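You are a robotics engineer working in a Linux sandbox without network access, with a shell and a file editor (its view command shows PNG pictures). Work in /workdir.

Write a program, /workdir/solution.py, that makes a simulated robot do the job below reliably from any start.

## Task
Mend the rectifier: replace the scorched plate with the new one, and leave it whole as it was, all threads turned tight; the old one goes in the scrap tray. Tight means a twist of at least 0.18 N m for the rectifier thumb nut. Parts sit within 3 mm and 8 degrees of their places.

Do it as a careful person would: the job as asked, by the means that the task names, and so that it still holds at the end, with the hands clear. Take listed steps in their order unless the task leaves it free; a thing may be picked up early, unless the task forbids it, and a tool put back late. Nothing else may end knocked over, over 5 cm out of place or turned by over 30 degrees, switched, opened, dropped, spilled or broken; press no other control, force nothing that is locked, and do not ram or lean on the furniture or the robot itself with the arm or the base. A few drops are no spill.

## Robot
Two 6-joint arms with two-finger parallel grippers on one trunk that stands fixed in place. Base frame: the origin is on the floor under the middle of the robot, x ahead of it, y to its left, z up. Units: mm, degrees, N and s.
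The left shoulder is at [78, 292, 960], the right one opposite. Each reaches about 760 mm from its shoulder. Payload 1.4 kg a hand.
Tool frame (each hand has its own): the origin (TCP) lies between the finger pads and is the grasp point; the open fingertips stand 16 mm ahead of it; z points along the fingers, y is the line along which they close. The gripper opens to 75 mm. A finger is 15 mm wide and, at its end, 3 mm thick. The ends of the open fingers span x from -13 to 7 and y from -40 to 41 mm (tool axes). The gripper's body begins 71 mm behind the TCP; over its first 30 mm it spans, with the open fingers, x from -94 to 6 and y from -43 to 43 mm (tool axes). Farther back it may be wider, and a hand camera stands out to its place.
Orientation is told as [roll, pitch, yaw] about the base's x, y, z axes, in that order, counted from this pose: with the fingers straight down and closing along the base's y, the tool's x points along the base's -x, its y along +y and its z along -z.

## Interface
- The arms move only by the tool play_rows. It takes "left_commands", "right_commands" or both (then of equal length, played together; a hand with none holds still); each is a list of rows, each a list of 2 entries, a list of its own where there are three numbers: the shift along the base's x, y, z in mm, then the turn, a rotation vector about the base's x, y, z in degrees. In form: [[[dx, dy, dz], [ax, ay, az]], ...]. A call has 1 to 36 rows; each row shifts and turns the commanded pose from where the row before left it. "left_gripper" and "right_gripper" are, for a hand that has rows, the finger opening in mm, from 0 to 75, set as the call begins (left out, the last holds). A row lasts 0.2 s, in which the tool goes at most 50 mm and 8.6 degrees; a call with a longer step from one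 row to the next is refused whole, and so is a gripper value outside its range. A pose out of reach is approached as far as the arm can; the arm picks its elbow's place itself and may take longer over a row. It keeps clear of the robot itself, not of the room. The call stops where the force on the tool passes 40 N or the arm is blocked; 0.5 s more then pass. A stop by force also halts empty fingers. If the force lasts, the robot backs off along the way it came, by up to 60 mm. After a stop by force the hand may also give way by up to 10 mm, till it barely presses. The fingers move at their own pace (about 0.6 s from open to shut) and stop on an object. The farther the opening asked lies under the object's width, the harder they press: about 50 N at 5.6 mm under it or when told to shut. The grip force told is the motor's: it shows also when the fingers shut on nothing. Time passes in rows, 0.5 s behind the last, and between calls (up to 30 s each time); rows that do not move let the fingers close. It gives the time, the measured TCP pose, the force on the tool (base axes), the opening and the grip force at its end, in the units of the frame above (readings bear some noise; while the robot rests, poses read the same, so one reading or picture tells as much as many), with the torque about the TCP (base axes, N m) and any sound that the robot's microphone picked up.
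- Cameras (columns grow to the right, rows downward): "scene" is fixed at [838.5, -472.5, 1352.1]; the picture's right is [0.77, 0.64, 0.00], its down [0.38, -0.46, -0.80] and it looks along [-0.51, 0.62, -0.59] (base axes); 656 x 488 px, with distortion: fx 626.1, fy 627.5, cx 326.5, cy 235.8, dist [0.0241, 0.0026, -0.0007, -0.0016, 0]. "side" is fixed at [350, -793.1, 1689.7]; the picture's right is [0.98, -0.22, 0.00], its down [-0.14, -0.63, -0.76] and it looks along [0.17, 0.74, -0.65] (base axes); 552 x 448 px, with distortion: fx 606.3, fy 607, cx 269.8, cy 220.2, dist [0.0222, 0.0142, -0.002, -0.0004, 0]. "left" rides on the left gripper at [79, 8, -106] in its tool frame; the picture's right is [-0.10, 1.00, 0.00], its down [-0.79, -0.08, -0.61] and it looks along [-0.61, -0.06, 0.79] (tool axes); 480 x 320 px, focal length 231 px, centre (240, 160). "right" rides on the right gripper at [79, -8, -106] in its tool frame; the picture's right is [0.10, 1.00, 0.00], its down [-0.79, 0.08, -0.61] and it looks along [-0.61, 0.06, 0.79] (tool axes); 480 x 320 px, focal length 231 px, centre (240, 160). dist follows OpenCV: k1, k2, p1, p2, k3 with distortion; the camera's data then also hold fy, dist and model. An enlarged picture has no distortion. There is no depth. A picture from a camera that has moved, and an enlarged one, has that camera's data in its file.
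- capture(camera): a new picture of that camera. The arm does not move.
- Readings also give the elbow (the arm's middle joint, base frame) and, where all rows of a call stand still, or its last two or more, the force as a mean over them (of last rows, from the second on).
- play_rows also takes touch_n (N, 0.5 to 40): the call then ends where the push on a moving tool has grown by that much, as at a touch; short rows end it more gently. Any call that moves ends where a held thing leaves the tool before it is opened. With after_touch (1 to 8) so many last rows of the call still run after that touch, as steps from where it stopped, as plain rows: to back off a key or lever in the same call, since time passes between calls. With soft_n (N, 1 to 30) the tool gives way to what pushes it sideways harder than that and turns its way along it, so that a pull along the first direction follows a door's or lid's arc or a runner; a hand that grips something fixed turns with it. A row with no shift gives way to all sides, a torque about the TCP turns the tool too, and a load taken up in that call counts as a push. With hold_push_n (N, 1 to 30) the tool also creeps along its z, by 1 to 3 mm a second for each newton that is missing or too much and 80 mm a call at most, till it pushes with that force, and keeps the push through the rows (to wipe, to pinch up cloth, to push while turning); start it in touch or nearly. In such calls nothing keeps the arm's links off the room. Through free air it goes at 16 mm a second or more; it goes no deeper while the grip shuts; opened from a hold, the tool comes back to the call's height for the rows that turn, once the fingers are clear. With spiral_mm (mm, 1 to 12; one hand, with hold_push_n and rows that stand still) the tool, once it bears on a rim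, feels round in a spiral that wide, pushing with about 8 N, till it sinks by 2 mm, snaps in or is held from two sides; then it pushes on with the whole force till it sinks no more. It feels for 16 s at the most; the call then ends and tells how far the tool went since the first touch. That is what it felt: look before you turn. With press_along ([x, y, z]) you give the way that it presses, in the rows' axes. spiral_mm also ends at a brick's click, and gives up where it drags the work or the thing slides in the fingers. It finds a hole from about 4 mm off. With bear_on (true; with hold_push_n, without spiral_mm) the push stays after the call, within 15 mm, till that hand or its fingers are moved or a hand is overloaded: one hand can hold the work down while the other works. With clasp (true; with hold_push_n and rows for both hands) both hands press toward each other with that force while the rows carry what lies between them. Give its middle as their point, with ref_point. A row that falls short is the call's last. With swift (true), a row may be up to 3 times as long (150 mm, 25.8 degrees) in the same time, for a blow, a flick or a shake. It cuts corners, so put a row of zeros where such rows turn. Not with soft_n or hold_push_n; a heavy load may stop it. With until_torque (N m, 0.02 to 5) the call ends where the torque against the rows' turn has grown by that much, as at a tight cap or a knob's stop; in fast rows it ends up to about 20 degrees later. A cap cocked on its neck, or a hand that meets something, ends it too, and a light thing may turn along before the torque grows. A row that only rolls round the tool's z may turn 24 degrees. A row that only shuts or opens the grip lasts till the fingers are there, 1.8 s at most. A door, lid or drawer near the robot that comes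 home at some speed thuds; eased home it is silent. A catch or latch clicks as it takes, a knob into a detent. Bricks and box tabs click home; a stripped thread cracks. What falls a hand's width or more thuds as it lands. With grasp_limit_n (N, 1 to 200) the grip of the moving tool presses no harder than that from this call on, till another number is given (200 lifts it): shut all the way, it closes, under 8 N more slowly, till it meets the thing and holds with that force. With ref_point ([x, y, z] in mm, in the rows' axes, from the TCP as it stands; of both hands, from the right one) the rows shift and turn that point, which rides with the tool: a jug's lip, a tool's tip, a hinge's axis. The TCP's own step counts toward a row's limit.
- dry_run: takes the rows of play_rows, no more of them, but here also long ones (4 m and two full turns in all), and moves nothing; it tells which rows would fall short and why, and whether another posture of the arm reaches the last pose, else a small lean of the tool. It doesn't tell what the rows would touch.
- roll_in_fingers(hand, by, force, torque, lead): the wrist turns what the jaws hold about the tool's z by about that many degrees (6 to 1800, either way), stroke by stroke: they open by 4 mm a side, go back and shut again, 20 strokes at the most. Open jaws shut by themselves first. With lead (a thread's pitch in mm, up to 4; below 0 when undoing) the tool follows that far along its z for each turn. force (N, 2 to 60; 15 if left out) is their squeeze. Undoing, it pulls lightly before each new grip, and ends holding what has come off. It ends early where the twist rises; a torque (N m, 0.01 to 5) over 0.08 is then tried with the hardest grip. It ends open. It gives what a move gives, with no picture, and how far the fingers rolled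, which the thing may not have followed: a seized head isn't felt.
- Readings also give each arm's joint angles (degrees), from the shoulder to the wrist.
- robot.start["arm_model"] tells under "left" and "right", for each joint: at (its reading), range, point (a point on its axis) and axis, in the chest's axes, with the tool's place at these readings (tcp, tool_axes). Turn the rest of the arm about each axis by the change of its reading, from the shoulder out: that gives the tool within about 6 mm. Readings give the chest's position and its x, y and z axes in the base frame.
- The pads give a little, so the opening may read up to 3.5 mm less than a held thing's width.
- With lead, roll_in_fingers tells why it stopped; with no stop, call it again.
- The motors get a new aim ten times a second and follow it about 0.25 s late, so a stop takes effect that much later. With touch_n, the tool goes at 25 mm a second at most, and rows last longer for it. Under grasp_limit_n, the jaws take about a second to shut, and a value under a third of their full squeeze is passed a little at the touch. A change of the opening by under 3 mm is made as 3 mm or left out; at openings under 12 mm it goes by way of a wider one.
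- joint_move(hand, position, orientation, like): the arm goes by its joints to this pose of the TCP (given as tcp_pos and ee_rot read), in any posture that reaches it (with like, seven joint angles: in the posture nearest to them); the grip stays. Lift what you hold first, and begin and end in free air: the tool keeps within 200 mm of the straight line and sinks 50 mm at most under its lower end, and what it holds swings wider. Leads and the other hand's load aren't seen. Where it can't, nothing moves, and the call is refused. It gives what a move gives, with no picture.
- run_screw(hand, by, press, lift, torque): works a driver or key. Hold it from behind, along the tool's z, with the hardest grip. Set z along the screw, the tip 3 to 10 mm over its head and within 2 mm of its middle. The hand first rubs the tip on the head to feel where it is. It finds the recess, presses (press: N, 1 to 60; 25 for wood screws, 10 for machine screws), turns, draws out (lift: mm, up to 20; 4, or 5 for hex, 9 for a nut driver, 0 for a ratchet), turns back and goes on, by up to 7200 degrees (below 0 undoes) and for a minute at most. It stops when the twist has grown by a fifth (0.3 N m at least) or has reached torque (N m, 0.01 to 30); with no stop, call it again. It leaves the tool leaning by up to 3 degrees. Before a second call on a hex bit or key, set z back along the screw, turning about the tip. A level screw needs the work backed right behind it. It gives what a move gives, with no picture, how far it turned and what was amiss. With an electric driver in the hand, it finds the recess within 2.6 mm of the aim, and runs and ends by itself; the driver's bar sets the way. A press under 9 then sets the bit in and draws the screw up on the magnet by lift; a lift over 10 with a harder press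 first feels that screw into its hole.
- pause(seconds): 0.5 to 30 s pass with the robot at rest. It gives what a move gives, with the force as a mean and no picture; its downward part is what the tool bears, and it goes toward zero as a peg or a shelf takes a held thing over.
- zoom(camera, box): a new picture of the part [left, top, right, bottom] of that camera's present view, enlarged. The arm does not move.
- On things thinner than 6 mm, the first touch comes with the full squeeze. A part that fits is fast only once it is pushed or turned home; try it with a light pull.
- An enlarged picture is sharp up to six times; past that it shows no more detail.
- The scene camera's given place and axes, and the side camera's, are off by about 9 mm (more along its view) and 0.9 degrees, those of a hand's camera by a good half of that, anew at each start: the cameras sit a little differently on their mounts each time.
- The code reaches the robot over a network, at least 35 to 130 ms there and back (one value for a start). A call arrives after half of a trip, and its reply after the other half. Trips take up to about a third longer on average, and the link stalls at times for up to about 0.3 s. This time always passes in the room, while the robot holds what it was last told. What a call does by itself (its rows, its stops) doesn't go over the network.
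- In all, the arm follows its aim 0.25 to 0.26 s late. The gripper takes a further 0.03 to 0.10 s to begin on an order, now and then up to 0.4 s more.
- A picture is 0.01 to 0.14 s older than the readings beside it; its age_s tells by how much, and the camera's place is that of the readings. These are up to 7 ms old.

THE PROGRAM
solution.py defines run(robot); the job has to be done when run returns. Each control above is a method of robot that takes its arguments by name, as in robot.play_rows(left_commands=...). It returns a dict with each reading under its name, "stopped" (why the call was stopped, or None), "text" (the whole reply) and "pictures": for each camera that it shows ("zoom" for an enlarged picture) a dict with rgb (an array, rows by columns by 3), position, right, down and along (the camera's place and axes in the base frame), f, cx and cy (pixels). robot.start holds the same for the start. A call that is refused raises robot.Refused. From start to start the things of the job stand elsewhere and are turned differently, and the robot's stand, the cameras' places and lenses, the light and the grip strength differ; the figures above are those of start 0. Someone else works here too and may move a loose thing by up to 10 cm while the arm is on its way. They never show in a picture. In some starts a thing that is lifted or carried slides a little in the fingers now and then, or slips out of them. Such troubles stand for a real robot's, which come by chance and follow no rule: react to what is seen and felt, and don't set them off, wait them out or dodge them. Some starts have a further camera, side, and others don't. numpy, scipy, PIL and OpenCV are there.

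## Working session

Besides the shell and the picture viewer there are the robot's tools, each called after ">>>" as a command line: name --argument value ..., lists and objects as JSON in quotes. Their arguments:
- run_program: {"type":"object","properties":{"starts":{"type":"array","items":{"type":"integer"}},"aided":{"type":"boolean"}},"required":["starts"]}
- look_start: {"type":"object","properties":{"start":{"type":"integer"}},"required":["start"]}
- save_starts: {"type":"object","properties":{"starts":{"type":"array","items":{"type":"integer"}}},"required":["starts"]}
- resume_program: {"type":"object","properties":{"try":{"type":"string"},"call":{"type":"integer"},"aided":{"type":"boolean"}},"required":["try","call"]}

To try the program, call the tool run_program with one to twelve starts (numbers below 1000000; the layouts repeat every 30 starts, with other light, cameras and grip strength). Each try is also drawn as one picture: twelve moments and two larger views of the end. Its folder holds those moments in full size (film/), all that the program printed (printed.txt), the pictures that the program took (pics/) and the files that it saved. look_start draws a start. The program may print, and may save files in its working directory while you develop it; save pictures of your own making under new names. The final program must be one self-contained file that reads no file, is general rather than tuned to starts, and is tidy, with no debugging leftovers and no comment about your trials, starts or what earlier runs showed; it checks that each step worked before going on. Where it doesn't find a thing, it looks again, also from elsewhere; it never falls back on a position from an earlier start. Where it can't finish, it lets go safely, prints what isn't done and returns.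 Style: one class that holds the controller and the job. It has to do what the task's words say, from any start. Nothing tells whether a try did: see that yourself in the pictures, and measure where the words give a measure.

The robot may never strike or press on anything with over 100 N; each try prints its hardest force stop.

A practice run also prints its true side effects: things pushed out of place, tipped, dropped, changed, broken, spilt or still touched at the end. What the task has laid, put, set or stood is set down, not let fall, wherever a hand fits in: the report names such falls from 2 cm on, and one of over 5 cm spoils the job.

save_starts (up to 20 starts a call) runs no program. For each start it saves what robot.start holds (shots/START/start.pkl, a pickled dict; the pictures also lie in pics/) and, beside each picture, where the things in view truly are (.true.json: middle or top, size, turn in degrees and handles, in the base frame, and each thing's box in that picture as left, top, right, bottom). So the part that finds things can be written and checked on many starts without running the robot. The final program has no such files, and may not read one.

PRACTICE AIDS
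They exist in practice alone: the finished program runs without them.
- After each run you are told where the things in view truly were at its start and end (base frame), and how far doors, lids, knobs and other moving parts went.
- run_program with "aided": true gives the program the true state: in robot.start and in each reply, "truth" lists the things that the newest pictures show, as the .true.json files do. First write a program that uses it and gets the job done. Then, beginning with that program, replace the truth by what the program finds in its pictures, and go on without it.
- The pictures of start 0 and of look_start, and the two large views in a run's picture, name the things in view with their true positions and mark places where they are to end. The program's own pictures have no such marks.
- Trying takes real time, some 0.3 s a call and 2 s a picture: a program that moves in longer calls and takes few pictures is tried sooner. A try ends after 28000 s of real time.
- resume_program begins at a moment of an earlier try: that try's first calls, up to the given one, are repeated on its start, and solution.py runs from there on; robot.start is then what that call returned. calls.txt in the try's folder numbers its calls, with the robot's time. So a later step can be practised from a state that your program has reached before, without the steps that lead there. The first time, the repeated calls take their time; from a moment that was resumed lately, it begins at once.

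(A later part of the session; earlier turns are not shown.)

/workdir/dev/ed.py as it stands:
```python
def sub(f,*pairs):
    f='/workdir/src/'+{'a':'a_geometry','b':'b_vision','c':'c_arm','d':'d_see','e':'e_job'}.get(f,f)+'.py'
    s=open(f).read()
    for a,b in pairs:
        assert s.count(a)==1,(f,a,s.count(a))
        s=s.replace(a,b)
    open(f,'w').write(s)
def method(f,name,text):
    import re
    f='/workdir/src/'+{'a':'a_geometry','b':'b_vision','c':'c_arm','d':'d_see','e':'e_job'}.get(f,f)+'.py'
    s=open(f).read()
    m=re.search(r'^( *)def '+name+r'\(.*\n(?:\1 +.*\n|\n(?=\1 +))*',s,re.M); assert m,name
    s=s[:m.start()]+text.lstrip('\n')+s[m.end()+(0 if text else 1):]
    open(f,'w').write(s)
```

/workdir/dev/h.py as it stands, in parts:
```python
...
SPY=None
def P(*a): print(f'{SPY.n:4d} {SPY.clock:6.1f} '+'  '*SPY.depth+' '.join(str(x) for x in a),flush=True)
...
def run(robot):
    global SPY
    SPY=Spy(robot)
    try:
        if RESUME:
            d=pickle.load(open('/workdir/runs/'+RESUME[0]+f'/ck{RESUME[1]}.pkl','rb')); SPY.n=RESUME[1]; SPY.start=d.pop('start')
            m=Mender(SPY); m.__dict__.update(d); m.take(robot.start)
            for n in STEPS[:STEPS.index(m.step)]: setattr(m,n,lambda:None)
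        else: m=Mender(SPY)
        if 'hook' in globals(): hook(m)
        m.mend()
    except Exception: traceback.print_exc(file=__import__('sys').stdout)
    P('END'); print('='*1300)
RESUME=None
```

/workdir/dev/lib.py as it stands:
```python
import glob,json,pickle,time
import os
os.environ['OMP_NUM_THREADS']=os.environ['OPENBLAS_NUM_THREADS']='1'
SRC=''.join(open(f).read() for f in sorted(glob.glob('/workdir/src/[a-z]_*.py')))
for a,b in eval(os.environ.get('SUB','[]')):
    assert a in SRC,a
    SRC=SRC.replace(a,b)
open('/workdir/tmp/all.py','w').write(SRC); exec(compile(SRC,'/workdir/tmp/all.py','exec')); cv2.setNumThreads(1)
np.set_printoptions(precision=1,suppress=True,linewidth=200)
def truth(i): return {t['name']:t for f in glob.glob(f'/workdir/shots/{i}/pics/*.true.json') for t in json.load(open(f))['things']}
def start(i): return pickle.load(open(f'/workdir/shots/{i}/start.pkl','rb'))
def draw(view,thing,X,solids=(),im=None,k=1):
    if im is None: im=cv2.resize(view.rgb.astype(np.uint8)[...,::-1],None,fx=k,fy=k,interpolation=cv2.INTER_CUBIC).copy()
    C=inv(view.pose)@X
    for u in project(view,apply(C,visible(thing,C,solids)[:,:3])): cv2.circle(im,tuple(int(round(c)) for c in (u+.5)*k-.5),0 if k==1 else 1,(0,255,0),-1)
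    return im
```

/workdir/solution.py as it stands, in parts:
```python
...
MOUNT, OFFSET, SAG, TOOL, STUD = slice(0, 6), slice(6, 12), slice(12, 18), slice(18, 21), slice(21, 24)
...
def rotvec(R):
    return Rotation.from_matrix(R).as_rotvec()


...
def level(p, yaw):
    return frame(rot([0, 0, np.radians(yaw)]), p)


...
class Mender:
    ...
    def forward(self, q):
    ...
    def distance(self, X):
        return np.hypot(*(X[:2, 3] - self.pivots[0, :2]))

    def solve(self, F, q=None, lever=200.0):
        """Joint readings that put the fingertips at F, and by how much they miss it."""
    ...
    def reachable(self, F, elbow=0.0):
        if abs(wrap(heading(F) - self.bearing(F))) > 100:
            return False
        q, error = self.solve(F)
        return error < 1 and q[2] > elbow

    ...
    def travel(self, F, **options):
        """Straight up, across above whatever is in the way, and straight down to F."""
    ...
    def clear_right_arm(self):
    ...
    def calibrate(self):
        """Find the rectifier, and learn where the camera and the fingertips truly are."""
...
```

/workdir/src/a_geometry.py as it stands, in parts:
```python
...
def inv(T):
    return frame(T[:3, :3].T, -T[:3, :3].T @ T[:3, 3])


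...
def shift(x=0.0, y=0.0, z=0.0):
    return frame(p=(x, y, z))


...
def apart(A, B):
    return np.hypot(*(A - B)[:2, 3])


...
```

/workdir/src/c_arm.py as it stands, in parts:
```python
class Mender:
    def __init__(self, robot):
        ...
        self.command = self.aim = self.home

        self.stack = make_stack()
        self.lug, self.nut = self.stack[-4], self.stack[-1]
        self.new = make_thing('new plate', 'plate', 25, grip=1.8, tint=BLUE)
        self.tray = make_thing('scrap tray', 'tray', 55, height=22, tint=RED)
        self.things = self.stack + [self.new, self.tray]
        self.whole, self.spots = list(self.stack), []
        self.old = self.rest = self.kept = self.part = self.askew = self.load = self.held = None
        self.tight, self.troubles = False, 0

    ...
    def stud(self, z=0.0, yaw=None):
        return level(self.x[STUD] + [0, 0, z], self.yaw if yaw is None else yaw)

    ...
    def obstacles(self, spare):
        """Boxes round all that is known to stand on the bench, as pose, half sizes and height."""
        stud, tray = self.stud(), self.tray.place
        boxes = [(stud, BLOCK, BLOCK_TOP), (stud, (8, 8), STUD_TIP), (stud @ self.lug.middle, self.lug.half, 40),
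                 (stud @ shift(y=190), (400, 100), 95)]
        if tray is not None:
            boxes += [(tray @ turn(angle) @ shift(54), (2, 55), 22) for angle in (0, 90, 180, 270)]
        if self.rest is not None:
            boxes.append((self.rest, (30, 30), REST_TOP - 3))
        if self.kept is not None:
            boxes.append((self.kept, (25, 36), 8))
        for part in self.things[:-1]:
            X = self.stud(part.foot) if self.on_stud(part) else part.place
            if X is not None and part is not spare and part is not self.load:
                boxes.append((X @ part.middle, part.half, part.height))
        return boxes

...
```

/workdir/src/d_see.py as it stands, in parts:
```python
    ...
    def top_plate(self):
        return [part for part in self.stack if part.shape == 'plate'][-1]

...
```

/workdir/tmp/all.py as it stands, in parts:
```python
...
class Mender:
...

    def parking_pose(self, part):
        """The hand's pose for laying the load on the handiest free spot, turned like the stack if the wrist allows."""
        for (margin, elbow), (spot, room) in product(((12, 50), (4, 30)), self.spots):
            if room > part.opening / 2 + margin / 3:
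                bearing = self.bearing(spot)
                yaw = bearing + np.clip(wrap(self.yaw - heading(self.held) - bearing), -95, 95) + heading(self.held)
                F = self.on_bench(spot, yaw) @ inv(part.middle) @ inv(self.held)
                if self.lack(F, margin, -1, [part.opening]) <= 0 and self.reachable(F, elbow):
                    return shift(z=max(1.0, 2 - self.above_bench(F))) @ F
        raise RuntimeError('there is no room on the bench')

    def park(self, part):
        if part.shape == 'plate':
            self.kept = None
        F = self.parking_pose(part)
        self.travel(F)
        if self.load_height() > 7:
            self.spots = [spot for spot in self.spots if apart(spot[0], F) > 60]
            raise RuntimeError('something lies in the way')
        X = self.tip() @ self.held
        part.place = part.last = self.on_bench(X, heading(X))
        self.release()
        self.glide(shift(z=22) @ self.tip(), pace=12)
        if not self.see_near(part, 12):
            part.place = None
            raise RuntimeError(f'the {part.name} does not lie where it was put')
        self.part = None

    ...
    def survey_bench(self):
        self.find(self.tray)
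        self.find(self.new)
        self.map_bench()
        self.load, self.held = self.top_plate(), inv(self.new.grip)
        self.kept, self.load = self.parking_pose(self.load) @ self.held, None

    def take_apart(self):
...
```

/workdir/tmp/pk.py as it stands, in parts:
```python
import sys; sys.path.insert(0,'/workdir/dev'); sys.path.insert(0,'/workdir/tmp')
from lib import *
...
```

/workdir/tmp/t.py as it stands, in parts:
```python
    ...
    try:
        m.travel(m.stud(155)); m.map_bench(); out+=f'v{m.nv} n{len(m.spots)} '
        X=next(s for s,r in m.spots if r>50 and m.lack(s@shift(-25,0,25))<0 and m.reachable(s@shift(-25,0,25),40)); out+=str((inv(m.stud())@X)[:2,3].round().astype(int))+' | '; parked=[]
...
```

```bash
cd /workdir && python - <<'E'
import sys; sys.path.insert(0,'/workdir/dev')
from ed import *
sub('e',("""    def parking_pose(self, part):
        \"\"\"The hand's pose for laying the load on the handiest free spot, turned like the stack if the wrist allows.\"\"\"
        for (margin, elbow), (spot, room) in product(((12, 50), (4, 30)), self.spots):
""","""    def parking_pose(self, spots):
        \"\"\"The hand's pose for laying the load on the first free spot, turned like the stack if the wrist allows.\"\"\"
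        part = self.load
        for (margin, elbow), (spot, room) in product(((12, 50), (8, 40), (4, 30)), spots):
"""),
("F = self.parking_pose(part)","F = self.parking_pose(self.spots)"),
("""        self.load, self.held = self.top_plate(), inv(self.new.grip)
        self.kept, self.load = self.parking_pose(self.load) @ self.held, None
""","""        self.keep_room()
"""),
("""    def park(self, part):
""","""    def keep_room(self):
        \"\"\"Keep the near end of the bare bench free for the top plate, which needs the most room.\"\"\"
        self.load, self.held = self.top_plate(), inv(self.top_plate().grip)
        spots = sorted(self.spots, key=lambda spot: (inv(self.stud()) @ spot[0])[0, 3])
        self.kept, self.load = self.parking_pose(spots) @ self.held, None

    def park(self, part):
"""))
E
sed -i "s/m.load,m.held=m.top_plate.*/m.keep_room()/" tmp/pk.py; sed -i "s/m.travel(m.stud(155)); m.map_bench();/m.travel(m.stud(155)); m.map_bench(); m.keep_room();/" tmp/t.py; (python tmp/t.py 'range(30)' > tmp/o1 &) ; python tmp/pk.py '027*'; sleep 100; cat tmp/o1
```

```text
start43 [   0 -104][ -40 -104][  40 -104][ -80 -104][-136  -96][ 72 -88] tray tilt 8 z 2 j4 42 | 0 0 0 0 0 0 0 6s
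start61 [ -24 -104][ -64 -104][-104  -88][  16 -104][-160  -96][-104 -136] tray tilt 8 z 7 j4 44 | 0 0 0 0 0 0 0 5s
start64 [ -16 -104][ -56 -104][-96 -88][  24 -104][-152  -96][ -96 -136] tray tilt 8 z 7 j4 41 | 0 0 0 0 0 0 0 7s
start66 [   0 -104][ -40 -104][-96 -88][  40 -104][-152  -88][ -80 -136] tray tilt 14 z 9 j4 34 | 1 1 1 1 1 1 1 11s
start67 [   0 -104][ -40 -104][  40 -104][ -80 -104][-128  -88][  40 -152] tray tilt 14 z 8 j4 55 | 1 1 1 1 1 1 1 15s
start68 [ -40 -104][ -80 -104][   0 -104][  40 -104][-136  -88][   0 -152] tray tilt 26 z 12 j4 34 | 1 1 1 1 1 1 1 14s
start69 [-96 -88][ -72 -152][-112 -136] !! there is no room on the bench 12s
start70 [  -8 -104][ -48 -104][-96 -88][  32 -104][-152  -88][ -88 -136] tray tilt 8 z 6 j4 28 | 1 1 1 1 1 1 1 9s
start74 [   0 -104][ -40 -104][  40 -104][ -80 -104][-136  -96][  40 -152] tray tilt 8 z 8 j4 42 | 0 0 0 0 0 0 0 5s
start77 [   0 -104][ -40 -104][  40 -120][ -72 -104][-120  -88][ -24 -152] tray tilt 0 z 2 j4 43 | 1 1 1 1 1 1 1 6s
start80 [   0 -104][ -40 -104][ 56 -88][ -80 -104][-136  -96][  40 -136] tray tilt 8 z 4 j4 45 | 0 0 0 0 0 0 0 8s
start81 [ -64 -104][-104  -96][ -24 -104][  16 -104][-160  -96][-104 -144] tray tilt 20 z 12 j4 31 | 0 0 0 0 0 0 0 11s
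 0 v3 n652 [ -24 -120] | [ -32 -104][ -72 -104][-112  -80][   8 -104][-168  -96][ 40 -88] tray tilt 14 z 11 j4 29 | 0 0 0 0 0 0 0 arc 100 4s
 1 v3 n555 [ -16 -120] | [ -16 -104][ -56 -104][-96 -88][  24 -104][-152  -96][ -96 -136] tray tilt 8 z 7 j4 46 | 0 0 0 0 0 0 0 arc 130 3s
 2 v3 n793 [   0 -120] | [   0 -104][ -40 -104][  40 -104][ -80 -104][-128  -96][ -24 -152] tray tilt 20 z 13 j4 48 | 0 0 0 0 0 0 0 arc 130 5s
 3 v3 n587 [   0 -120] | [   0 -104][ -40 -104][  40 -104][ -80 -104][-136  -96][  80 -112] tray tilt 0 z 4 j4 57 | 0 0 0 0 0 0 0 arc 130 3s
 4 v3 n576 [ -16 -120] | [ -16 -104][ -56 -104][-96 -88][  24 -104][-152  -96][ -96 -136] tray tilt 8 z 7 j4 35 | 0 0 0 0 0 0 0 arc 130 4s
 5 v3 n595 [   0 -120] | [   0 -104][ -40 -104][  40 -104][ -80 -104][-136  -96][  40 -152] tray tilt 8 z 7 j4 36 | 0 0 0 0 0 0 0 arc 130 3s
 6 v3 n788 [   0 -120] | [   0 -104][ -40 -104][  40 -104][ -80 -104][-128  -96][ -24 -152] tray tilt 14 z 11 j4 39 | 0 0 0 0 0 0 0 arc 130 4s
 7 v3 n781 [   0 -120] | [   0 -104][ -40 -104][  40 -104][ -80 -104][-128  -96][ -24 -152] tray tilt 14 z 11 j4 49 | 0 0 0 0 0 0 0 arc 130 4s
 8 v3 n861 [ -24 -120] | [ -32 -104][ -72 -104][-112  -80][   8 -104][-168  -96][ 40 -88] tray tilt 26 z 15 j4 30 | 0 0 0 0 0 0 0 arc 100 7s
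 9 v3 n524 [-88 -88] | [ -72 -104][-112  -80][-112 -136][-144 -128][-192  -88][ -56 -160] tray tilt 0 z 4 j4 69 | 0 0 0 0 0 0 0 arc 130 9s
10 v3 n729 [ -16 -120] | [ -16 -104][ -56 -104][-96 -88][  24 -104][-152  -96][ -96 -136] tray tilt 14 z 11 j4 31 | 0 0 0 0 0 0 0 arc 130 6s
11 v3 n662 [ -16 -120] | [ -16 -104][ -56 -104][-96 -88][  24 -104][-152  -96][ -96 -136] tray tilt 20 z 13 j4 35 | 0 0 0 0 0 0 0 arc 130 8s
12 v3 n668 [-88 -88] | [ -64 -104][-112  -80][ -24 -104][-152  -96][  32 -112][-104 -128] tray tilt 20 z 13 j4 39 | 0 0 0 0 0 0 0 arc 80 10s
13 v3 n603 [   0 -120] | [   0 -104][ 56 -96][ -40 -104][ -80 -104][-136  -96][  40 -144] tray tilt 0 z 4 j4 32 | 0 0 0 0 0 0 0 arc 130 5s
14 v3 n438 [   0 -120] | [   0 -104][ -40 -104][  40 -104][ -80 -104][-136  -96][  40 -152] tray tilt 8 z 7 j4 42 | 0 0 0 0 0 0 0 arc 130 5s
15 v3 n866 [   0 -120] | [   0 -104][ -40 -104][-96 -88][  40 -104][-152  -96][ -80 -136] tray tilt 20 z 13 j4 33 | 0 0 0 0 0 0 0 arc 130 8s
16 v3 n445 [   0 -120] | [   0 -104][ -40 -104][  40 -104][ -80 -104][-136  -96][ -24 -152] tray tilt 8 z 7 j4 44 | 0 0 0 0 0 0 0 arc 130 7s
17 v3 n518 [   0 -120] | [   0 -104][ -40 -104][-96 -88][  40 -128][-152 -112][ -80 -136] tray tilt 0 z 4 j4 43 | 0 0 0 0 0 0 0 arc 130 5s
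18 v3 n676 [   0 -120] | [   0 -104][ -40 -104][  40 -104][ -80 -104][-136  -96][  40 -152] tray tilt 0 z 4 j4 37 | 0 0 0 0 0 0 0 arc 130 5s
19 v3 n662 [ -16 -120] | [ -16 -104][ -56 -104][-96 -88][  24 -104][-152  -96][ -96 -136] tray tilt 14 z 11 j4 29 | 0 0 0 0 0 0 0 arc 130 8s
20 v3 n583 [   0 -120] | [   0 -104][ 56 -96][ -40 -104][ -80 -104][-136  -96][  40 -144] tray tilt 0 z 4 j4 36 | 0 0 0 0 0 0 0 arc 130 4s
21 v3 n644 [-80 -96] | [ -64 -104][-104  -96][ -24 -104][-144  -96][  32 -112][-104 -144] tray tilt 20 z 13 j4 34 | 0 0 0 0 0 0 0 arc 85 8s
22 v3 n657 [   0 -120] | [   0 -104][ -40 -104][-96 -88][  40 -128][-152  -96][ -80 -136] tray tilt 8 z 7 j4 39 | 0 0 0 0 0 0 0 arc 130 4s
23 v3 n674 [   0 -120] | [   0 -104][ 56 -96][ -40 -104][ -80 -104][-136  -96][  40 -144] tray tilt 0 z 4 j4 24 | 0 0 0 0 0 0 0 arc 130 5s
24 v3 n539 [   0 -120] | [   0 -104][ -40 -104][  40 -104][ -80 -104][-136  -96][  40 -152] tray tilt 0 z 4 j4 34 | 0 0 0 0 0 0 0 arc 130 4s
25 v3 n514 [   0 -120] | [   0 -104][ -40 -104][  40 -104][ -80 -104][-136  -96][  40 -152] tray tilt 0 z 4 j4 36 | 0 0 0 0 0 0 0 arc 130 3s
26 v3 n516 [   0 -120] | [   0 -104][ -40 -104][  40 -104][ -80 -104][-136  -96][  40 -152] tray tilt 0 z 4 j4 32 | 0 0 0 0 0 0 0 arc 130 5s
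27 v3 n494 [   0 -120] | [   0 -104][ -40 -104][  40 -104][ -80 -104][-136  -96][ 80 -64] tray tilt 0 z 4 j4 26 | 0 0 0 0 0 0 0 arc 130 5s
28 v3 n589 [   0 -120] | [   0 -104][ -40 -104][  40 -104][ -80 -104][-136  -96][  40 -152] tray tilt 8 z 7 j4 38 | 0 0 0 0 0 0 0 arc 130 6s
29 v3 n476 [   0 -120] | [   0 -104][ 56 -96][ -40 -104][ -80 -104][-136  -96][  40 -144] tray tilt 0 z 4 j4 27 | 0 0 0 0 0 0 0 arc 130 5s
```

```bash
cd /workdir && python - <<'E'
import sys; sys.path.insert(0,'/workdir/dev')
from ed import *
sub('c',("""        if self.kept is not None:
            boxes.append((self.kept, (25, 36), 8))
""",""),("self.rest = self.kept = ","self.rest = "))
sub('e',("""        if part.shape == 'plate':
            self.kept = None
""",""),("F = self.parking_pose(self.spots)","F = self.parking_pose()"),("self.keep_room()","self.plan_parking()"),
("""    def parking_pose(self, spots):""","""    def parking_pose(self, margins=((12, 50), (8, 40), (4, 30))):"""),
("product(((12, 50), (8, 40), (4, 30)), spots)","product(margins, self.spots)"))
method('e','keep_room','''
    def plan_parking(self):
        """If the upper half of the stack does not fit on the handiest spots, try filling the bench from a corner."""
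        orders = [self.spots] + [sorted(self.spots, key=lambda spot: apart(spot[0], self.stud() @ shift(x, y)))
                                 for y, x in product((-40, -200), (300, -300))]
        for margins, self.spots in product(([(12, 50)], [(8, 40)], [(5, 30)]), orders):
            try:
                while len(self.stack) > len(self.whole) // 2:
                    self.load, self.held = self.stack[-1], inv(self.stack[-1].grip)
                    self.stack.pop().place = self.parking_pose(margins) @ self.held
                return
            except RuntimeError:
                self.spots = orders[0]
            finally:
                self.stack, self.load = list(self.whole), None
                for part in self.stack:
                    part.place = None
''')
E
sed -i "s/m.keep_room()/m.plan_parking(); out+='%.0fs '%(time.time()-t0)/" tmp/pk.py; sed -i "s/m.keep_room()/m.plan_parking()/" tmp/t.py; (python tmp/t.py '[9,12,17,21,8,0,27]' > tmp/o1 &) ; python tmp/pk.py '027*'; sleep 5; cat tmp/o1
```

```text
start43 8s [   0 -104][ -40 -104][  40 -104][ -80 -104][-136  -96][ 72 -88] tray tilt 8 z 2 j4 42 | 0 0 0 0 0 0 0 13s
start61 5s [ -24 -104][ -64 -104][-104  -88][  16 -104][-160  -96][-104 -136] tray tilt 8 z 7 j4 44 | 0 0 0 0 0 0 0 10s
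start64 5s [ -16 -104][ -56 -104][-96 -88][  24 -104][-152  -96][ -96 -136] tray tilt 8 z 7 j4 41 | 0 0 0 0 0 0 0 10s
start66 11s [   0 -104][ -40 -104][-96 -88][  40 -104][-152  -88][ -80 -136] tray tilt 14 z 9 j4 34 | 1 1 1 1 1 1 1 17s
start67 10s [   0 -104][ -40 -104][  40 -104][ -80 -104][-128  -88][  40 -152] tray tilt 14 z 8 j4 55 | 1 1 1 1 1 1 1 16s
start68 7s [ -40 -104][ -80 -104][   0 -104][-120  -88][  56 -104][-152  -88] tray tilt 26 z 12 j4 34 | 1 1 1 1 1 1 1 15s
start69 48s [ -64 -104][-104  -96][ -64 -160][-144  -96] !! there is no room on the bench 59s
start70 5s [  -8 -104][ -48 -104][-96 -88][  32 -104][-152  -88][ -88 -136] tray tilt 8 z 6 j4 28 | 1 1 1 1 1 1 1 9s
start74 4s [   0 -104][ -40 -104][  40 -104][ -80 -104][-136  -96][  40 -152] tray tilt 8 z 8 j4 42 | 0 0 0 0 0 0 0 9s
start77 9s [  96 -152][  56 -144][  16 -104][ -24 -104][ -72 -104][  16 -152] tray tilt 0 z 2 j4 43 | 1 1 1 1 1 1 1 15s
start80 6s [   0 -104][ -40 -104][ 56 -88][ -80 -104][-136  -96][  40 -136] tray tilt 8 z 4 j4 45 | 0 0 0 0 0 0 0 9s
start81 3s [ -64 -104][-104  -96][ -24 -104][-144  -96][  32 -112][-104 -144] tray tilt 20 z 12 j4 31 | 0 0 0 0 0 0 0 8s
 9 v3 n524 [152 -88] | [ 128 -112][ -56 -128][-96 -88][-136  -96][-192  -88][ -96 -136] tray tilt 0 z 4 j4 69 | 0 0 0 0 0 0 0 arc 130 36s
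12 v3 n668 [-88 -88] | [ -64 -104][-112  -80][ -24 -104][-152  -96][  32 -112][-104 -128] tray tilt 20 z 13 j4 39 | 0 0 0 0 0 0 0 arc 80 7s
17 v3 n518 [   0 -120] | [   0 -104][ -40 -104][-96 -88][  40 -128][-152 -112][ -80 -136] tray tilt 0 z 4 j4 43 | 0 0 0 0 0 0 0 arc 130 5s
21 v3 n644 [-80 -96] | [ -64 -104][-104  -96][ -24 -104][-144  -96][  32 -112][-104 -144] tray tilt 20 z 13 j4 34 | 0 0 0 0 0 0 0 arc 85 10s
 8 v3 n861 [ -24 -120] | [ -32 -104][ -72 -104][-112  -80][   8 -104][-168  -96][ 40 -88] tray tilt 26 z 15 j4 30 | 0 0 0 0 0 0 0 arc 100 13s
 0 v3 n652 [ -24 -120] | [ -32 -104][ -72 -104][-112  -80][   8 -104][-168  -96][ 40 -88] tray tilt 14 z 11 j4 29 | 0 0 0 0 0 0 0 arc 100 10s
27 v3 n494 [   0 -120] | [   0 -104][ -40 -104][  40 -104][ -80 -104][-136  -96][ 80 -64] tray tilt 0 z 4 j4 26 | 0 0 0 0 0 0 0 arc 130 6s
```

```bash
cd /workdir && cat > tmp/x_near.py <<'E'

def hook(m):
    def mend():
        m.clear_right_arm(); m.calibrate()
        m.travel(m.stud(155)@shift(-100,-100),left_gripper=72)
        for y in (-80,-120,-160):
            for x in (-150,-175,-200,-225,-250):
                F=m.stud(15)@shift(x,y); d=m.distance(F)
                if d>275: continue
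                if not m.reachable(F): P(x,y,f'{d:.0f} unreachable'); continue
                A=m.forward(m.command)[0]; q=m.solve(F)[0]; B=m.forward(q)[0]
                r=m.robot.dry_run(left_commands=[[list((B[:3,3]-A[:3,3])*[1,1,0]),list(np.degrees(rotvec(B[:3,:3]@A[:3,:3].T)))],[list((B[:3,3]-A[:3,3])*[0,0,1]),[0,0,0]]])
                P(x,y,f'{d:.0f}',q,r['text'][:130].replace('\n',' '))
        SPY.n=0
    m.mend=mend
E
cat src/[a-z]_*.py dev/h.py tmp/x_near.py | sed "s/print('='\*1300)/pass/" > solution.py && python -m py_compile solution.py && echo ok
```

```text
ok
```

>>> run_program --starts '[69,77]' --aided true

```text
start 69: the program ran to its end; ended at 51 s after 41 calls; force stops 0; side effects: none; picture: runs/029_start69/film.png
truly, at the start (base frame, mm): black lug middle [503.0, 164.0, 776.0], turned -45.0 degrees; rectifier plate middle [513.0, 173.0, 784.0], turned -45.0 degrees; plate spacer middle [513.0, 173.0, 792.0], turned -45.0 degrees; rectifier plate middle [513.0, 173.0, 800.0], turned -45.0 degrees; plate spacer middle [513.0, 173.0, 808.0], turned -45.0 degrees; new plate middle [403.0, 276.0, 760.0], turned -45.0 degrees; plate spacer middle [513.0, 173.0, 824.0], turned -45.0 degrees; rectifier plate middle [513.0, 173.0, 832.0], turned -45.0 degrees; red lug middle [503.0, 164.0, 840.0], turned -45.0 degrees; stack insulator middle [513.0, 173.0, 848.0], turned -45.0 degrees; pressure ring middle [513.0, 173.0, 856.0], turned -45.0 degrees; rectifier thumb nut middle [513.0, 173.0, 867.0], turned -45.0 degrees; scorched plate middle [513.0, 173.0, 816.0], turned -45.0 degrees; scrap top [458.0, 66.0, 744.0], turned -43.0 degrees; plate rest middle [403.0, 276.0, 751.0], turned -45.0 degrees; scrap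 tray middle [458.0, 66.0, 751.0], turned -43.0 degrees
truly, at the end (base frame, mm): black lug middle [503.0, 164.0, 776.0], turned -45.0 degrees; rectifier plate middle [513.0, 173.0, 784.0], turned -45.0 degrees; plate spacer middle [513.0, 173.0, 792.0], turned -45.0 degrees; rectifier plate middle [513.0, 173.0, 800.0], turned -45.0 degrees; plate spacer middle [513.0, 173.0, 808.0], turned -45.0 degrees; new plate middle [403.0, 276.0, 760.0], turned -45.0 degrees; plate spacer middle [513.0, 173.0, 824.0], turned -45.0 degrees; rectifier plate middle [513.0, 173.0, 832.0], turned -45.0 degrees; red lug middle [503.0, 164.0, 840.0], turned -45.0 degrees; stack insulator middle [513.0, 173.0, 848.0], turned -45.0 degrees; pressure ring middle [513.0, 173.0, 856.0], turned -45.0 degrees; rectifier thumb nut middle [513.0, 173.0, 867.0], turned -45.0 degrees; scorched plate middle [513.0, 173.0, 816.0], turned -45.0 degrees; scrap top [458.0, 66.0, 744.0], turned -43.0 degrees; plate rest middle [403.0, 276.0, 751.0], turned -45.0 degrees; rectifier block middle [513.0, 173.0, 809.0], turned -45.0 degrees
   0    0.0 clear_right_arm 
   1    4.3 calibrate 
   1    4.3   find_stack 
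   5    7.5     stack [504.  162.7 733.9] d [-3.  -6.5  1.3] fix [ 0.  0. -0.] yaw 42.5 (-1, 0, 1) q=0.80
   7   11.8   stack [509.6 167.2 732.9] d [ 5.6  4.5 -0.9] fix [-0.1  0.   0.1] yaw -46.4 (-1, 0, 1) q=0.94
   9   16.9   stack [513.6 168.5 731.2] d [ 4.   1.3 -1.7] fix [ 0.  -0.2  0.1] yaw -45.0 (-1, 0, 1) q=0.91
  11   19.9   stack [513.4 168.2 731.3] d [-0.3 -0.3  0.1] fix [ 0.4  1.2 -0.2] yaw -45.6 (-1, 0, 1) q=0.92
  11   19.9   map_bench 
  18   31.4   calibrate_fingers 
  22   33.4   < calibrate_fingers  -> True 
  24   37.5   stack [513.  168.6 738.2] d [0.  0.3 0.3] fix [-0.  -0.8  0.1] yaw -45.2 (-1, 0, 1) q=0.92
  26   41.9   stack [512.9 168.4 738.4] d [-0.1 -0.2  0.2] fix [ 0.3 -0.  -0.1] yaw -45.5 (-1, 0, 1) q=0.94
  28   47.2   stack [513.1 168.6 738.4] d [0.2 0.2 0. ] fix [ 0.2 -0.3  0.1] yaw -45.3 (-1, 0, 1) q=0.92
  30   50.4 -200 -80 260 [  8.   12.9 145.2   5.5  78.7 -37.9] every row is in reach
  31   50.4 -225 -80 240 [  4.1   9.7 149.5   5.3  77.6 -41.7] every row is in reach
  32   50.4 -250 -80 221 [ -0.4   6.6 153.3   5.7  76.5 -46.2] every row is in reach
  33   50.4 -175 -120 262 [ 18.9  12.7 145.7   3.2  81.9 -27.2] every row is in reach
  34   50.4 -200 -120 239 [ 16.1   9.  150.8   2.4  81.1 -30. ] every row is in reach
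  35   50.4 -225 -120 217 [ 12.7   5.1 155.5   2.2  80.  -33.3] every row is in reach
  36   50.4 -250 -120 196 [  8.4   1.1 159.8   2.7  78.8 -37.4] left hand would fall short: row 2 (row 2: the arm would meet the robot's body; short by 15.0 mm and 0.0 degrees; no clear posture 
  37   50.4 -150 -160 272 [ 29.5  14.1 144.    2.4  85.3 -17.1] every row is in reach
  38   50.4 -175 -160 247 [ 27.8  10.1 149.6   1.   84.8 -18.7] every row is in reach
  39   50.4 -200 -160 224 [ 25.8   5.8 154.9   0.1  84.1 -20.7] every row is in reach
  40   50.4 -225 -160 200 [ 23.2   1.3 160.   -0.1  83.3 -23.2] left hand would fall short: row 2 (row 2: the arm would meet the robot's body; short by 23.0 mm and 0.0 degrees; no clear posture 
  41   50.4 -250 -160 177 [ 19.9  -3.8 164.8   0.6  82.2 -26.4] left hand would fall short: row 2 (row 2: the arm would meet the robot's body; short by 45.0 mm and 0.0 degrees; no clear posture 
   0   50.4 END

start 77: the program ran to its end; ended at 52 s after 44 calls; force stops 0; side effects: none; picture: runs/029_start77/film.png
truly, at the start (base frame, mm): black lug middle [397.0, 58.0, 776.0], turned -45.0 degrees; rectifier plate middle [407.0, 67.0, 784.0], turned -45.0 degrees; rectifier plate middle [407.0, 67.0, 800.0], turned -45.0 degrees; new plate middle [297.0, 170.0, 760.0], turned -45.0 degrees; rectifier plate middle [407.0, 67.0, 832.0], turned -45.0 degrees; red lug middle [397.0, 58.0, 840.0], turned -45.0 degrees; stack insulator middle [407.0, 67.0, 848.0], turned -45.0 degrees; pressure ring middle [407.0, 67.0, 856.0], turned -45.0 degrees; rectifier thumb nut middle [407.0, 67.0, 867.0], turned -45.0 degrees; scorched plate middle [407.0, 67.0, 816.0], turned -45.0 degrees; scrap top [468.0, -73.0, 744.0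], turned -65.0 degrees; vacuum tube middle [406.0, 244.0, 789.0], turned -45.0 degrees; plate rest middle [297.0, 170.0, 751.0], turned -45.0 degrees; vacuum tube middle [371.0, 279.0, 787.0], turned -45.0 degrees; vacuum tube middle [336.0, 315.0, 785.0], turned -45.0 degrees; vacuum tube middle [442.0, 209.0, 785.0], turned -45.0 degrees
truly, at the end (base frame, mm): black lug middle [397.0, 58.0, 776.0], turned -45.0 degrees; rectifier plate middle [407.0, 67.0, 784.0], turned -45.0 degrees; rectifier plate middle [407.0, 67.0, 800.0], turned -45.0 degrees; new plate middle [297.0, 170.0, 760.0], turned -45.0 degrees; rectifier plate middle [407.0, 67.0, 832.0], turned -45.0 degrees; red lug middle [397.0, 58.0, 840.0], turned -45.0 degrees; stack insulator middle [407.0, 67.0, 848.0], turned -45.0 degrees; pressure ring middle [407.0, 67.0, 856.0], turned -45.0 degrees; rectifier thumb nut middle [407.0, 67.0, 867.0], turned -45.0 degrees; scorched plate middle [407.0, 67.0, 816.0], turned -45.0 degrees; scrap top [468.0, -73.0, 744.0], turned -65.0 degrees; plate rest middle [297.0, 170.0, 751.0], turned -45.0 degrees; rectifier block middle [407.0, 67.0, 809.0], turned -45.0 degrees; vacuum tube middle [406.0, 244.0, 789.0], turned -45.0 degrees; vacuum tube middle [442.0, 209.0, 785.0], turned -45.0 degrees; vacuum tube middle [477.0, 173.0, 787.0], turned -45.0 degrees
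1  91.7   1.4] left hand would fall short: row 2 (row 2: the arm would meet the robot's body; short by 70.0 mm and 0.0 degrees; no clear posture 
  33   50.8 -225 -80 186 [ 47.1  -2.  163.4  -2.2  91.8   1.7] left hand would fall short: row 1, 2 (row 1: the arm would meet the robot's body; short by 5.0 mm and 0.0 degrees; no clear postur
  34   50.8 -250 -80 161 [ 47.6  -8.3 168.7  -1.2  91.9   2.1] left hand would fall short: row 1, 2 (row 1: the arm would meet the robot's body; short by 32.0 mm and 0.0 degrees; no clear postu
  35   50.8 -150 -120 265 [ 55.5  13.1 145.4   1.   94.6   9.6] left hand would fall short: row 2 (row 2: the arm would meet the robot's body; short by 53.0 mm and 0.0 degrees; no clear posture 
  36   50.8 -175 -120 240 [ 56.7   8.9 151.1  -0.4  95.   10.7] left hand would fall short: row 2 (row 2: the arm would meet the robot's body; short by 82.0 mm and 0.0 degrees; no clear posture 
  37   50.8 -200 -120 216 [ 58.2   4.4 156.6  -1.3  95.5  12.2] left hand would fall short: row 2 (row 2: the arm would meet the robot's body; short by 107.0 mm and 0.0 degrees; no clear posture
  38   50.8 -225 -120 192 [ 60.1  -0.5 161.8  -1.5  96.2  14. ] left hand would fall short: row 2 (row 2: the arm would meet the robot's body; short by 132.0 mm and 0.0 degrees; no clear posture
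  39   50.8 -250 -120 167 [ 62.7  -6.1 166.8  -0.6  97.   16.4] left hand would fall short: row 1, 2 (row 1: the arm would meet the robot's body; short by 22.0 mm and 0.0 degrees; no clear postu
  40   50.8 -150 -160 275 [ 64.2  14.9 142.6   2.7  97.5  17.8] left hand would fall short: row 2 (row 2: the arm would meet the robot's body; short by 107.0 mm and 0.0 degrees; no clear posture
  41   50.8 -175 -160 251 [ 66.2  11.  148.1   1.3  98.2  19.7] left hand would fall short: row 2 (row 2: the arm would meet the robot's body; short by 107.0 mm and 0.0 degrees; no clear posture
  42   50.8 -200 -160 228 [ 68.7   7.  153.3   0.5  99.   22.1] left hand would fall short: row 2 (row 2: the arm would meet the robot's body; short by 107.0 mm and 0.0 degrees; no clear posture
  43   50.8 -225 -160 205 [ 71.7   2.8 158.2   0.3  99.9  25. ] left hand would fall short: row 2 (row 2: the arm would meet the robot's body; short by 107.0 mm and 0.0 degrees; no clear posture
  44   50.8 -250 -160 183 [ 75.6  -1.8 162.8   0.9 101.1  28.8] left hand would fall short: row 2 (row 2: the arm would meet the robot's body; short by 109.0 mm and 0.0 degrees; no clear posture
   0   50.8 END
```

```bash
cd /workdir && cut -c1-260 runs/029_start77/printed.txt | sed -n 12,18p; cat > tmp/x_near.py <<'E'

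def hook(m):
    def mend():
        m.clear_right_arm(); m.x[STUD]=[450,100,740]
        m.travel(level([400,100,900],-30),left_gripper=72)
        for z in (745,800):
          for yaw in (-45,0,-90,40):
            out=[]
            for y in range(-50,351,50):
                lo,hi=100,400
                for _ in range(5):
                    x=(lo+hi)/2; F=level([x,y,z],yaw); ok=m.reachable(F)
                    if ok:
                        A=m.forward(m.command)[0]; q=m.solve(F)[0]; B=m.forward(q)[0]; d=B[:3,3]-A[:3,3]; e=np.array([410-A[0,3],d[1],0])
                        r=m.robot.dry_run(left_commands=[[list(e),list(np.degrees(rotvec(B[:3,:3]@A[:3,:3].T)))],[[0,0,d[2]],[0,0,0]],[[d[0]-e[0],0,0],[0,0,0]]])
                        ok='every row' in r['text']
                        if not ok: why='b' if 'body' in r['text'] else 'o'
                    else: why='k'
                    if ok: hi=x
                    else: lo=x
                out.append(f'{y}:{hi:.0f}{why}')
            P(z,yaw,*out)
    m.mend=mend
E
cat src/[a-z]_*.py dev/h.py tmp/x_near.py | sed "s/print('='\*1300)/pass/" > solution.py && python -m py_compile solution.py && echo ok
```

```text
  26   42.1   stack [404.3  63.9 738.5] d [ 0.3 -0.7 -0. ] fix [ 0.4  0.5 -0. ] yaw -44.6 (-1, 0, 1) q=0.92
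  28   47.4   stack [404.   64.1 738.5] d [-0.3  0.2 -0.1] fix [0.1 0.  0.1] yaw -44.4 (-1, 0, 1) q=0.89
  30   50.8 -150 -80 261 [ 46.3  12.3 146.5   0.3  91.5   0.9] left hand would fall short: row 2 (row 2: the arm would meet the robot's body; short by 24.0 mm and 0.0 degrees; no clear posture 
  31   50.8 -175 -80 236 [ 46.5   8.  152.3  -1.2  91.6   1.1] left hand would fall short: row 2 (row 2: the arm would meet the robot's body; short by 35.0 mm and 0.0 degrees; no clear posture 
  32   50.8 -200 -80 211 [ 46.8   3.3 158.   -2.1  91.7   1.4] left hand would fall short: row 2 (row 2: the arm would meet the robot's body; short by 70.0 mm and 0.0 degrees; no clear posture 
  33   50.8 -225 -80 186 [ 47.1  -2.  163.4  -2.2  91.8   1.7] left hand would fall short: row 1, 2 (row 1: the arm would meet the robot's body; short by 5.0 mm and 0.0 degrees; no clear postur
  34   50.8 -250 -80 161 [ 47.6  -8.3 168.7  -1.2  91.9   2.1] left hand would fall short: row 1, 2 (row 1: the arm would meet the robot's body; short by 32.0 mm and 0.0 degrees; no clear postu
ok
```

>>> run_program --starts '[77]' --aided true

```text
start 77: the program ran to its end; ended at 29 s after 347 calls; force stops 0; side effects: none; picture: runs/030_start77/film.png
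truly, at the start (base frame, mm): black lug middle [397.0, 58.0, 776.0], turned -45.0 degrees; rectifier plate middle [407.0, 67.0, 784.0], turned -45.0 degrees; rectifier plate middle [407.0, 67.0, 800.0], turned -45.0 degrees; new plate middle [297.0, 170.0, 760.0], turned -45.0 degrees; rectifier plate middle [407.0, 67.0, 832.0], turned -45.0 degrees; red lug middle [397.0, 58.0, 840.0], turned -45.0 degrees; stack insulator middle [407.0, 67.0, 848.0], turned -45.0 degrees; pressure ring middle [407.0, 67.0, 856.0], turned -45.0 degrees; rectifier thumb nut middle [407.0, 67.0, 867.0], turned -45.0 degrees; scorched plate middle [407.0, 67.0, 816.0], turned -45.0 degrees; scrap top [468.0, -73.0, 744.0], turned -65.0 degrees; vacuum tube middle [406.0, 244.0, 789.0], turned -45.0 degrees; plate rest middle [297.0, 170.0, 751.0], turned -45.0 degrees; vacuum tube middle [371.0, 279.0, 787.0], turned -45.0 degrees; vacuum tube middle [336.0, 315.0, 785.0], turned -45.0 degrees; vacuum tube middle [442.0, 209.0, 785.0], turned -45.0 degrees
truly, at the end (base frame, mm): black lug middle [397.0, 58.0, 776.0], turned -45.0 degrees; rectifier plate middle [407.0, 67.0, 784.0], turned -45.0 degrees; rectifier plate middle [407.0, 67.0, 800.0], turned -45.0 degrees; new plate middle [297.0, 170.0, 760.0], turned -45.0 degrees; rectifier plate middle [407.0, 67.0, 832.0], turned -45.0 degrees; red lug middle [397.0, 58.0, 840.0], turned -45.0 degrees; stack insulator middle [407.0, 67.0, 848.0], turned -45.0 degrees; pressure ring middle [407.0, 67.0, 856.0], turned -45.0 degrees; rectifier thumb nut middle [407.0, 67.0, 867.0], turned -45.0 degrees; scorched plate middle [407.0, 67.0, 816.0], turned -45.0 degrees; scrap top [468.0, -73.0, 744.0], turned -65.0 degrees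; vacuum tube middle [477.0, 173.0, 787.0], turned -45.0 degrees; rectifier block middle [407.0, 67.0, 809.0], turned -45.0 degrees; vacuum tube middle [442.0, 209.0, 785.0], turned -45.0 degrees; vacuum tube middle [406.0, 244.0, 789.0], turned -45.0 degrees; tube rack middle [424.0, 226.0, 749.0], turned -45.0 degrees
   0    0.0 clear_right_arm 
  47    7.2 745 -45 -50:269b 0:259b 50:259b 100:259b 150:259b 200:259b 250:269b 300:259b 350:250b
  92    7.2 745 0 -50:306b 0:306b 50:306b 100:306b 150:306b 200:306b 250:306b 300:306b 350:306b
 134    7.2 745 -90 -50:222b 0:222b 50:222b 100:222b 150:222b 200:222b 250:222b 300:222b 350:353k
 178    7.2 745 40 -50:400o 0:278b 50:278b 100:278b 150:278b 200:278b 250:278b 300:278b 350:278b
 223    7.2 800 -45 -50:222b 0:222b 50:222b 100:222b 150:222b 200:222b 250:222b 300:222b 350:222b
 268    7.2 800 0 -50:184b 0:184b 50:184b 100:184b 150:184b 200:212b 250:231b 300:241b 350:231b
 310    7.2 800 -90 -50:222b 0:222b 50:222b 100:222b 150:222b 200:222b 250:222b 300:222b 350:353k
 347    7.2 800 40 -50:334o 0:241k 50:212k 100:212b 150:212b 200:212b 250:212b 300:212b 350:212b
 347    7.2 END
```

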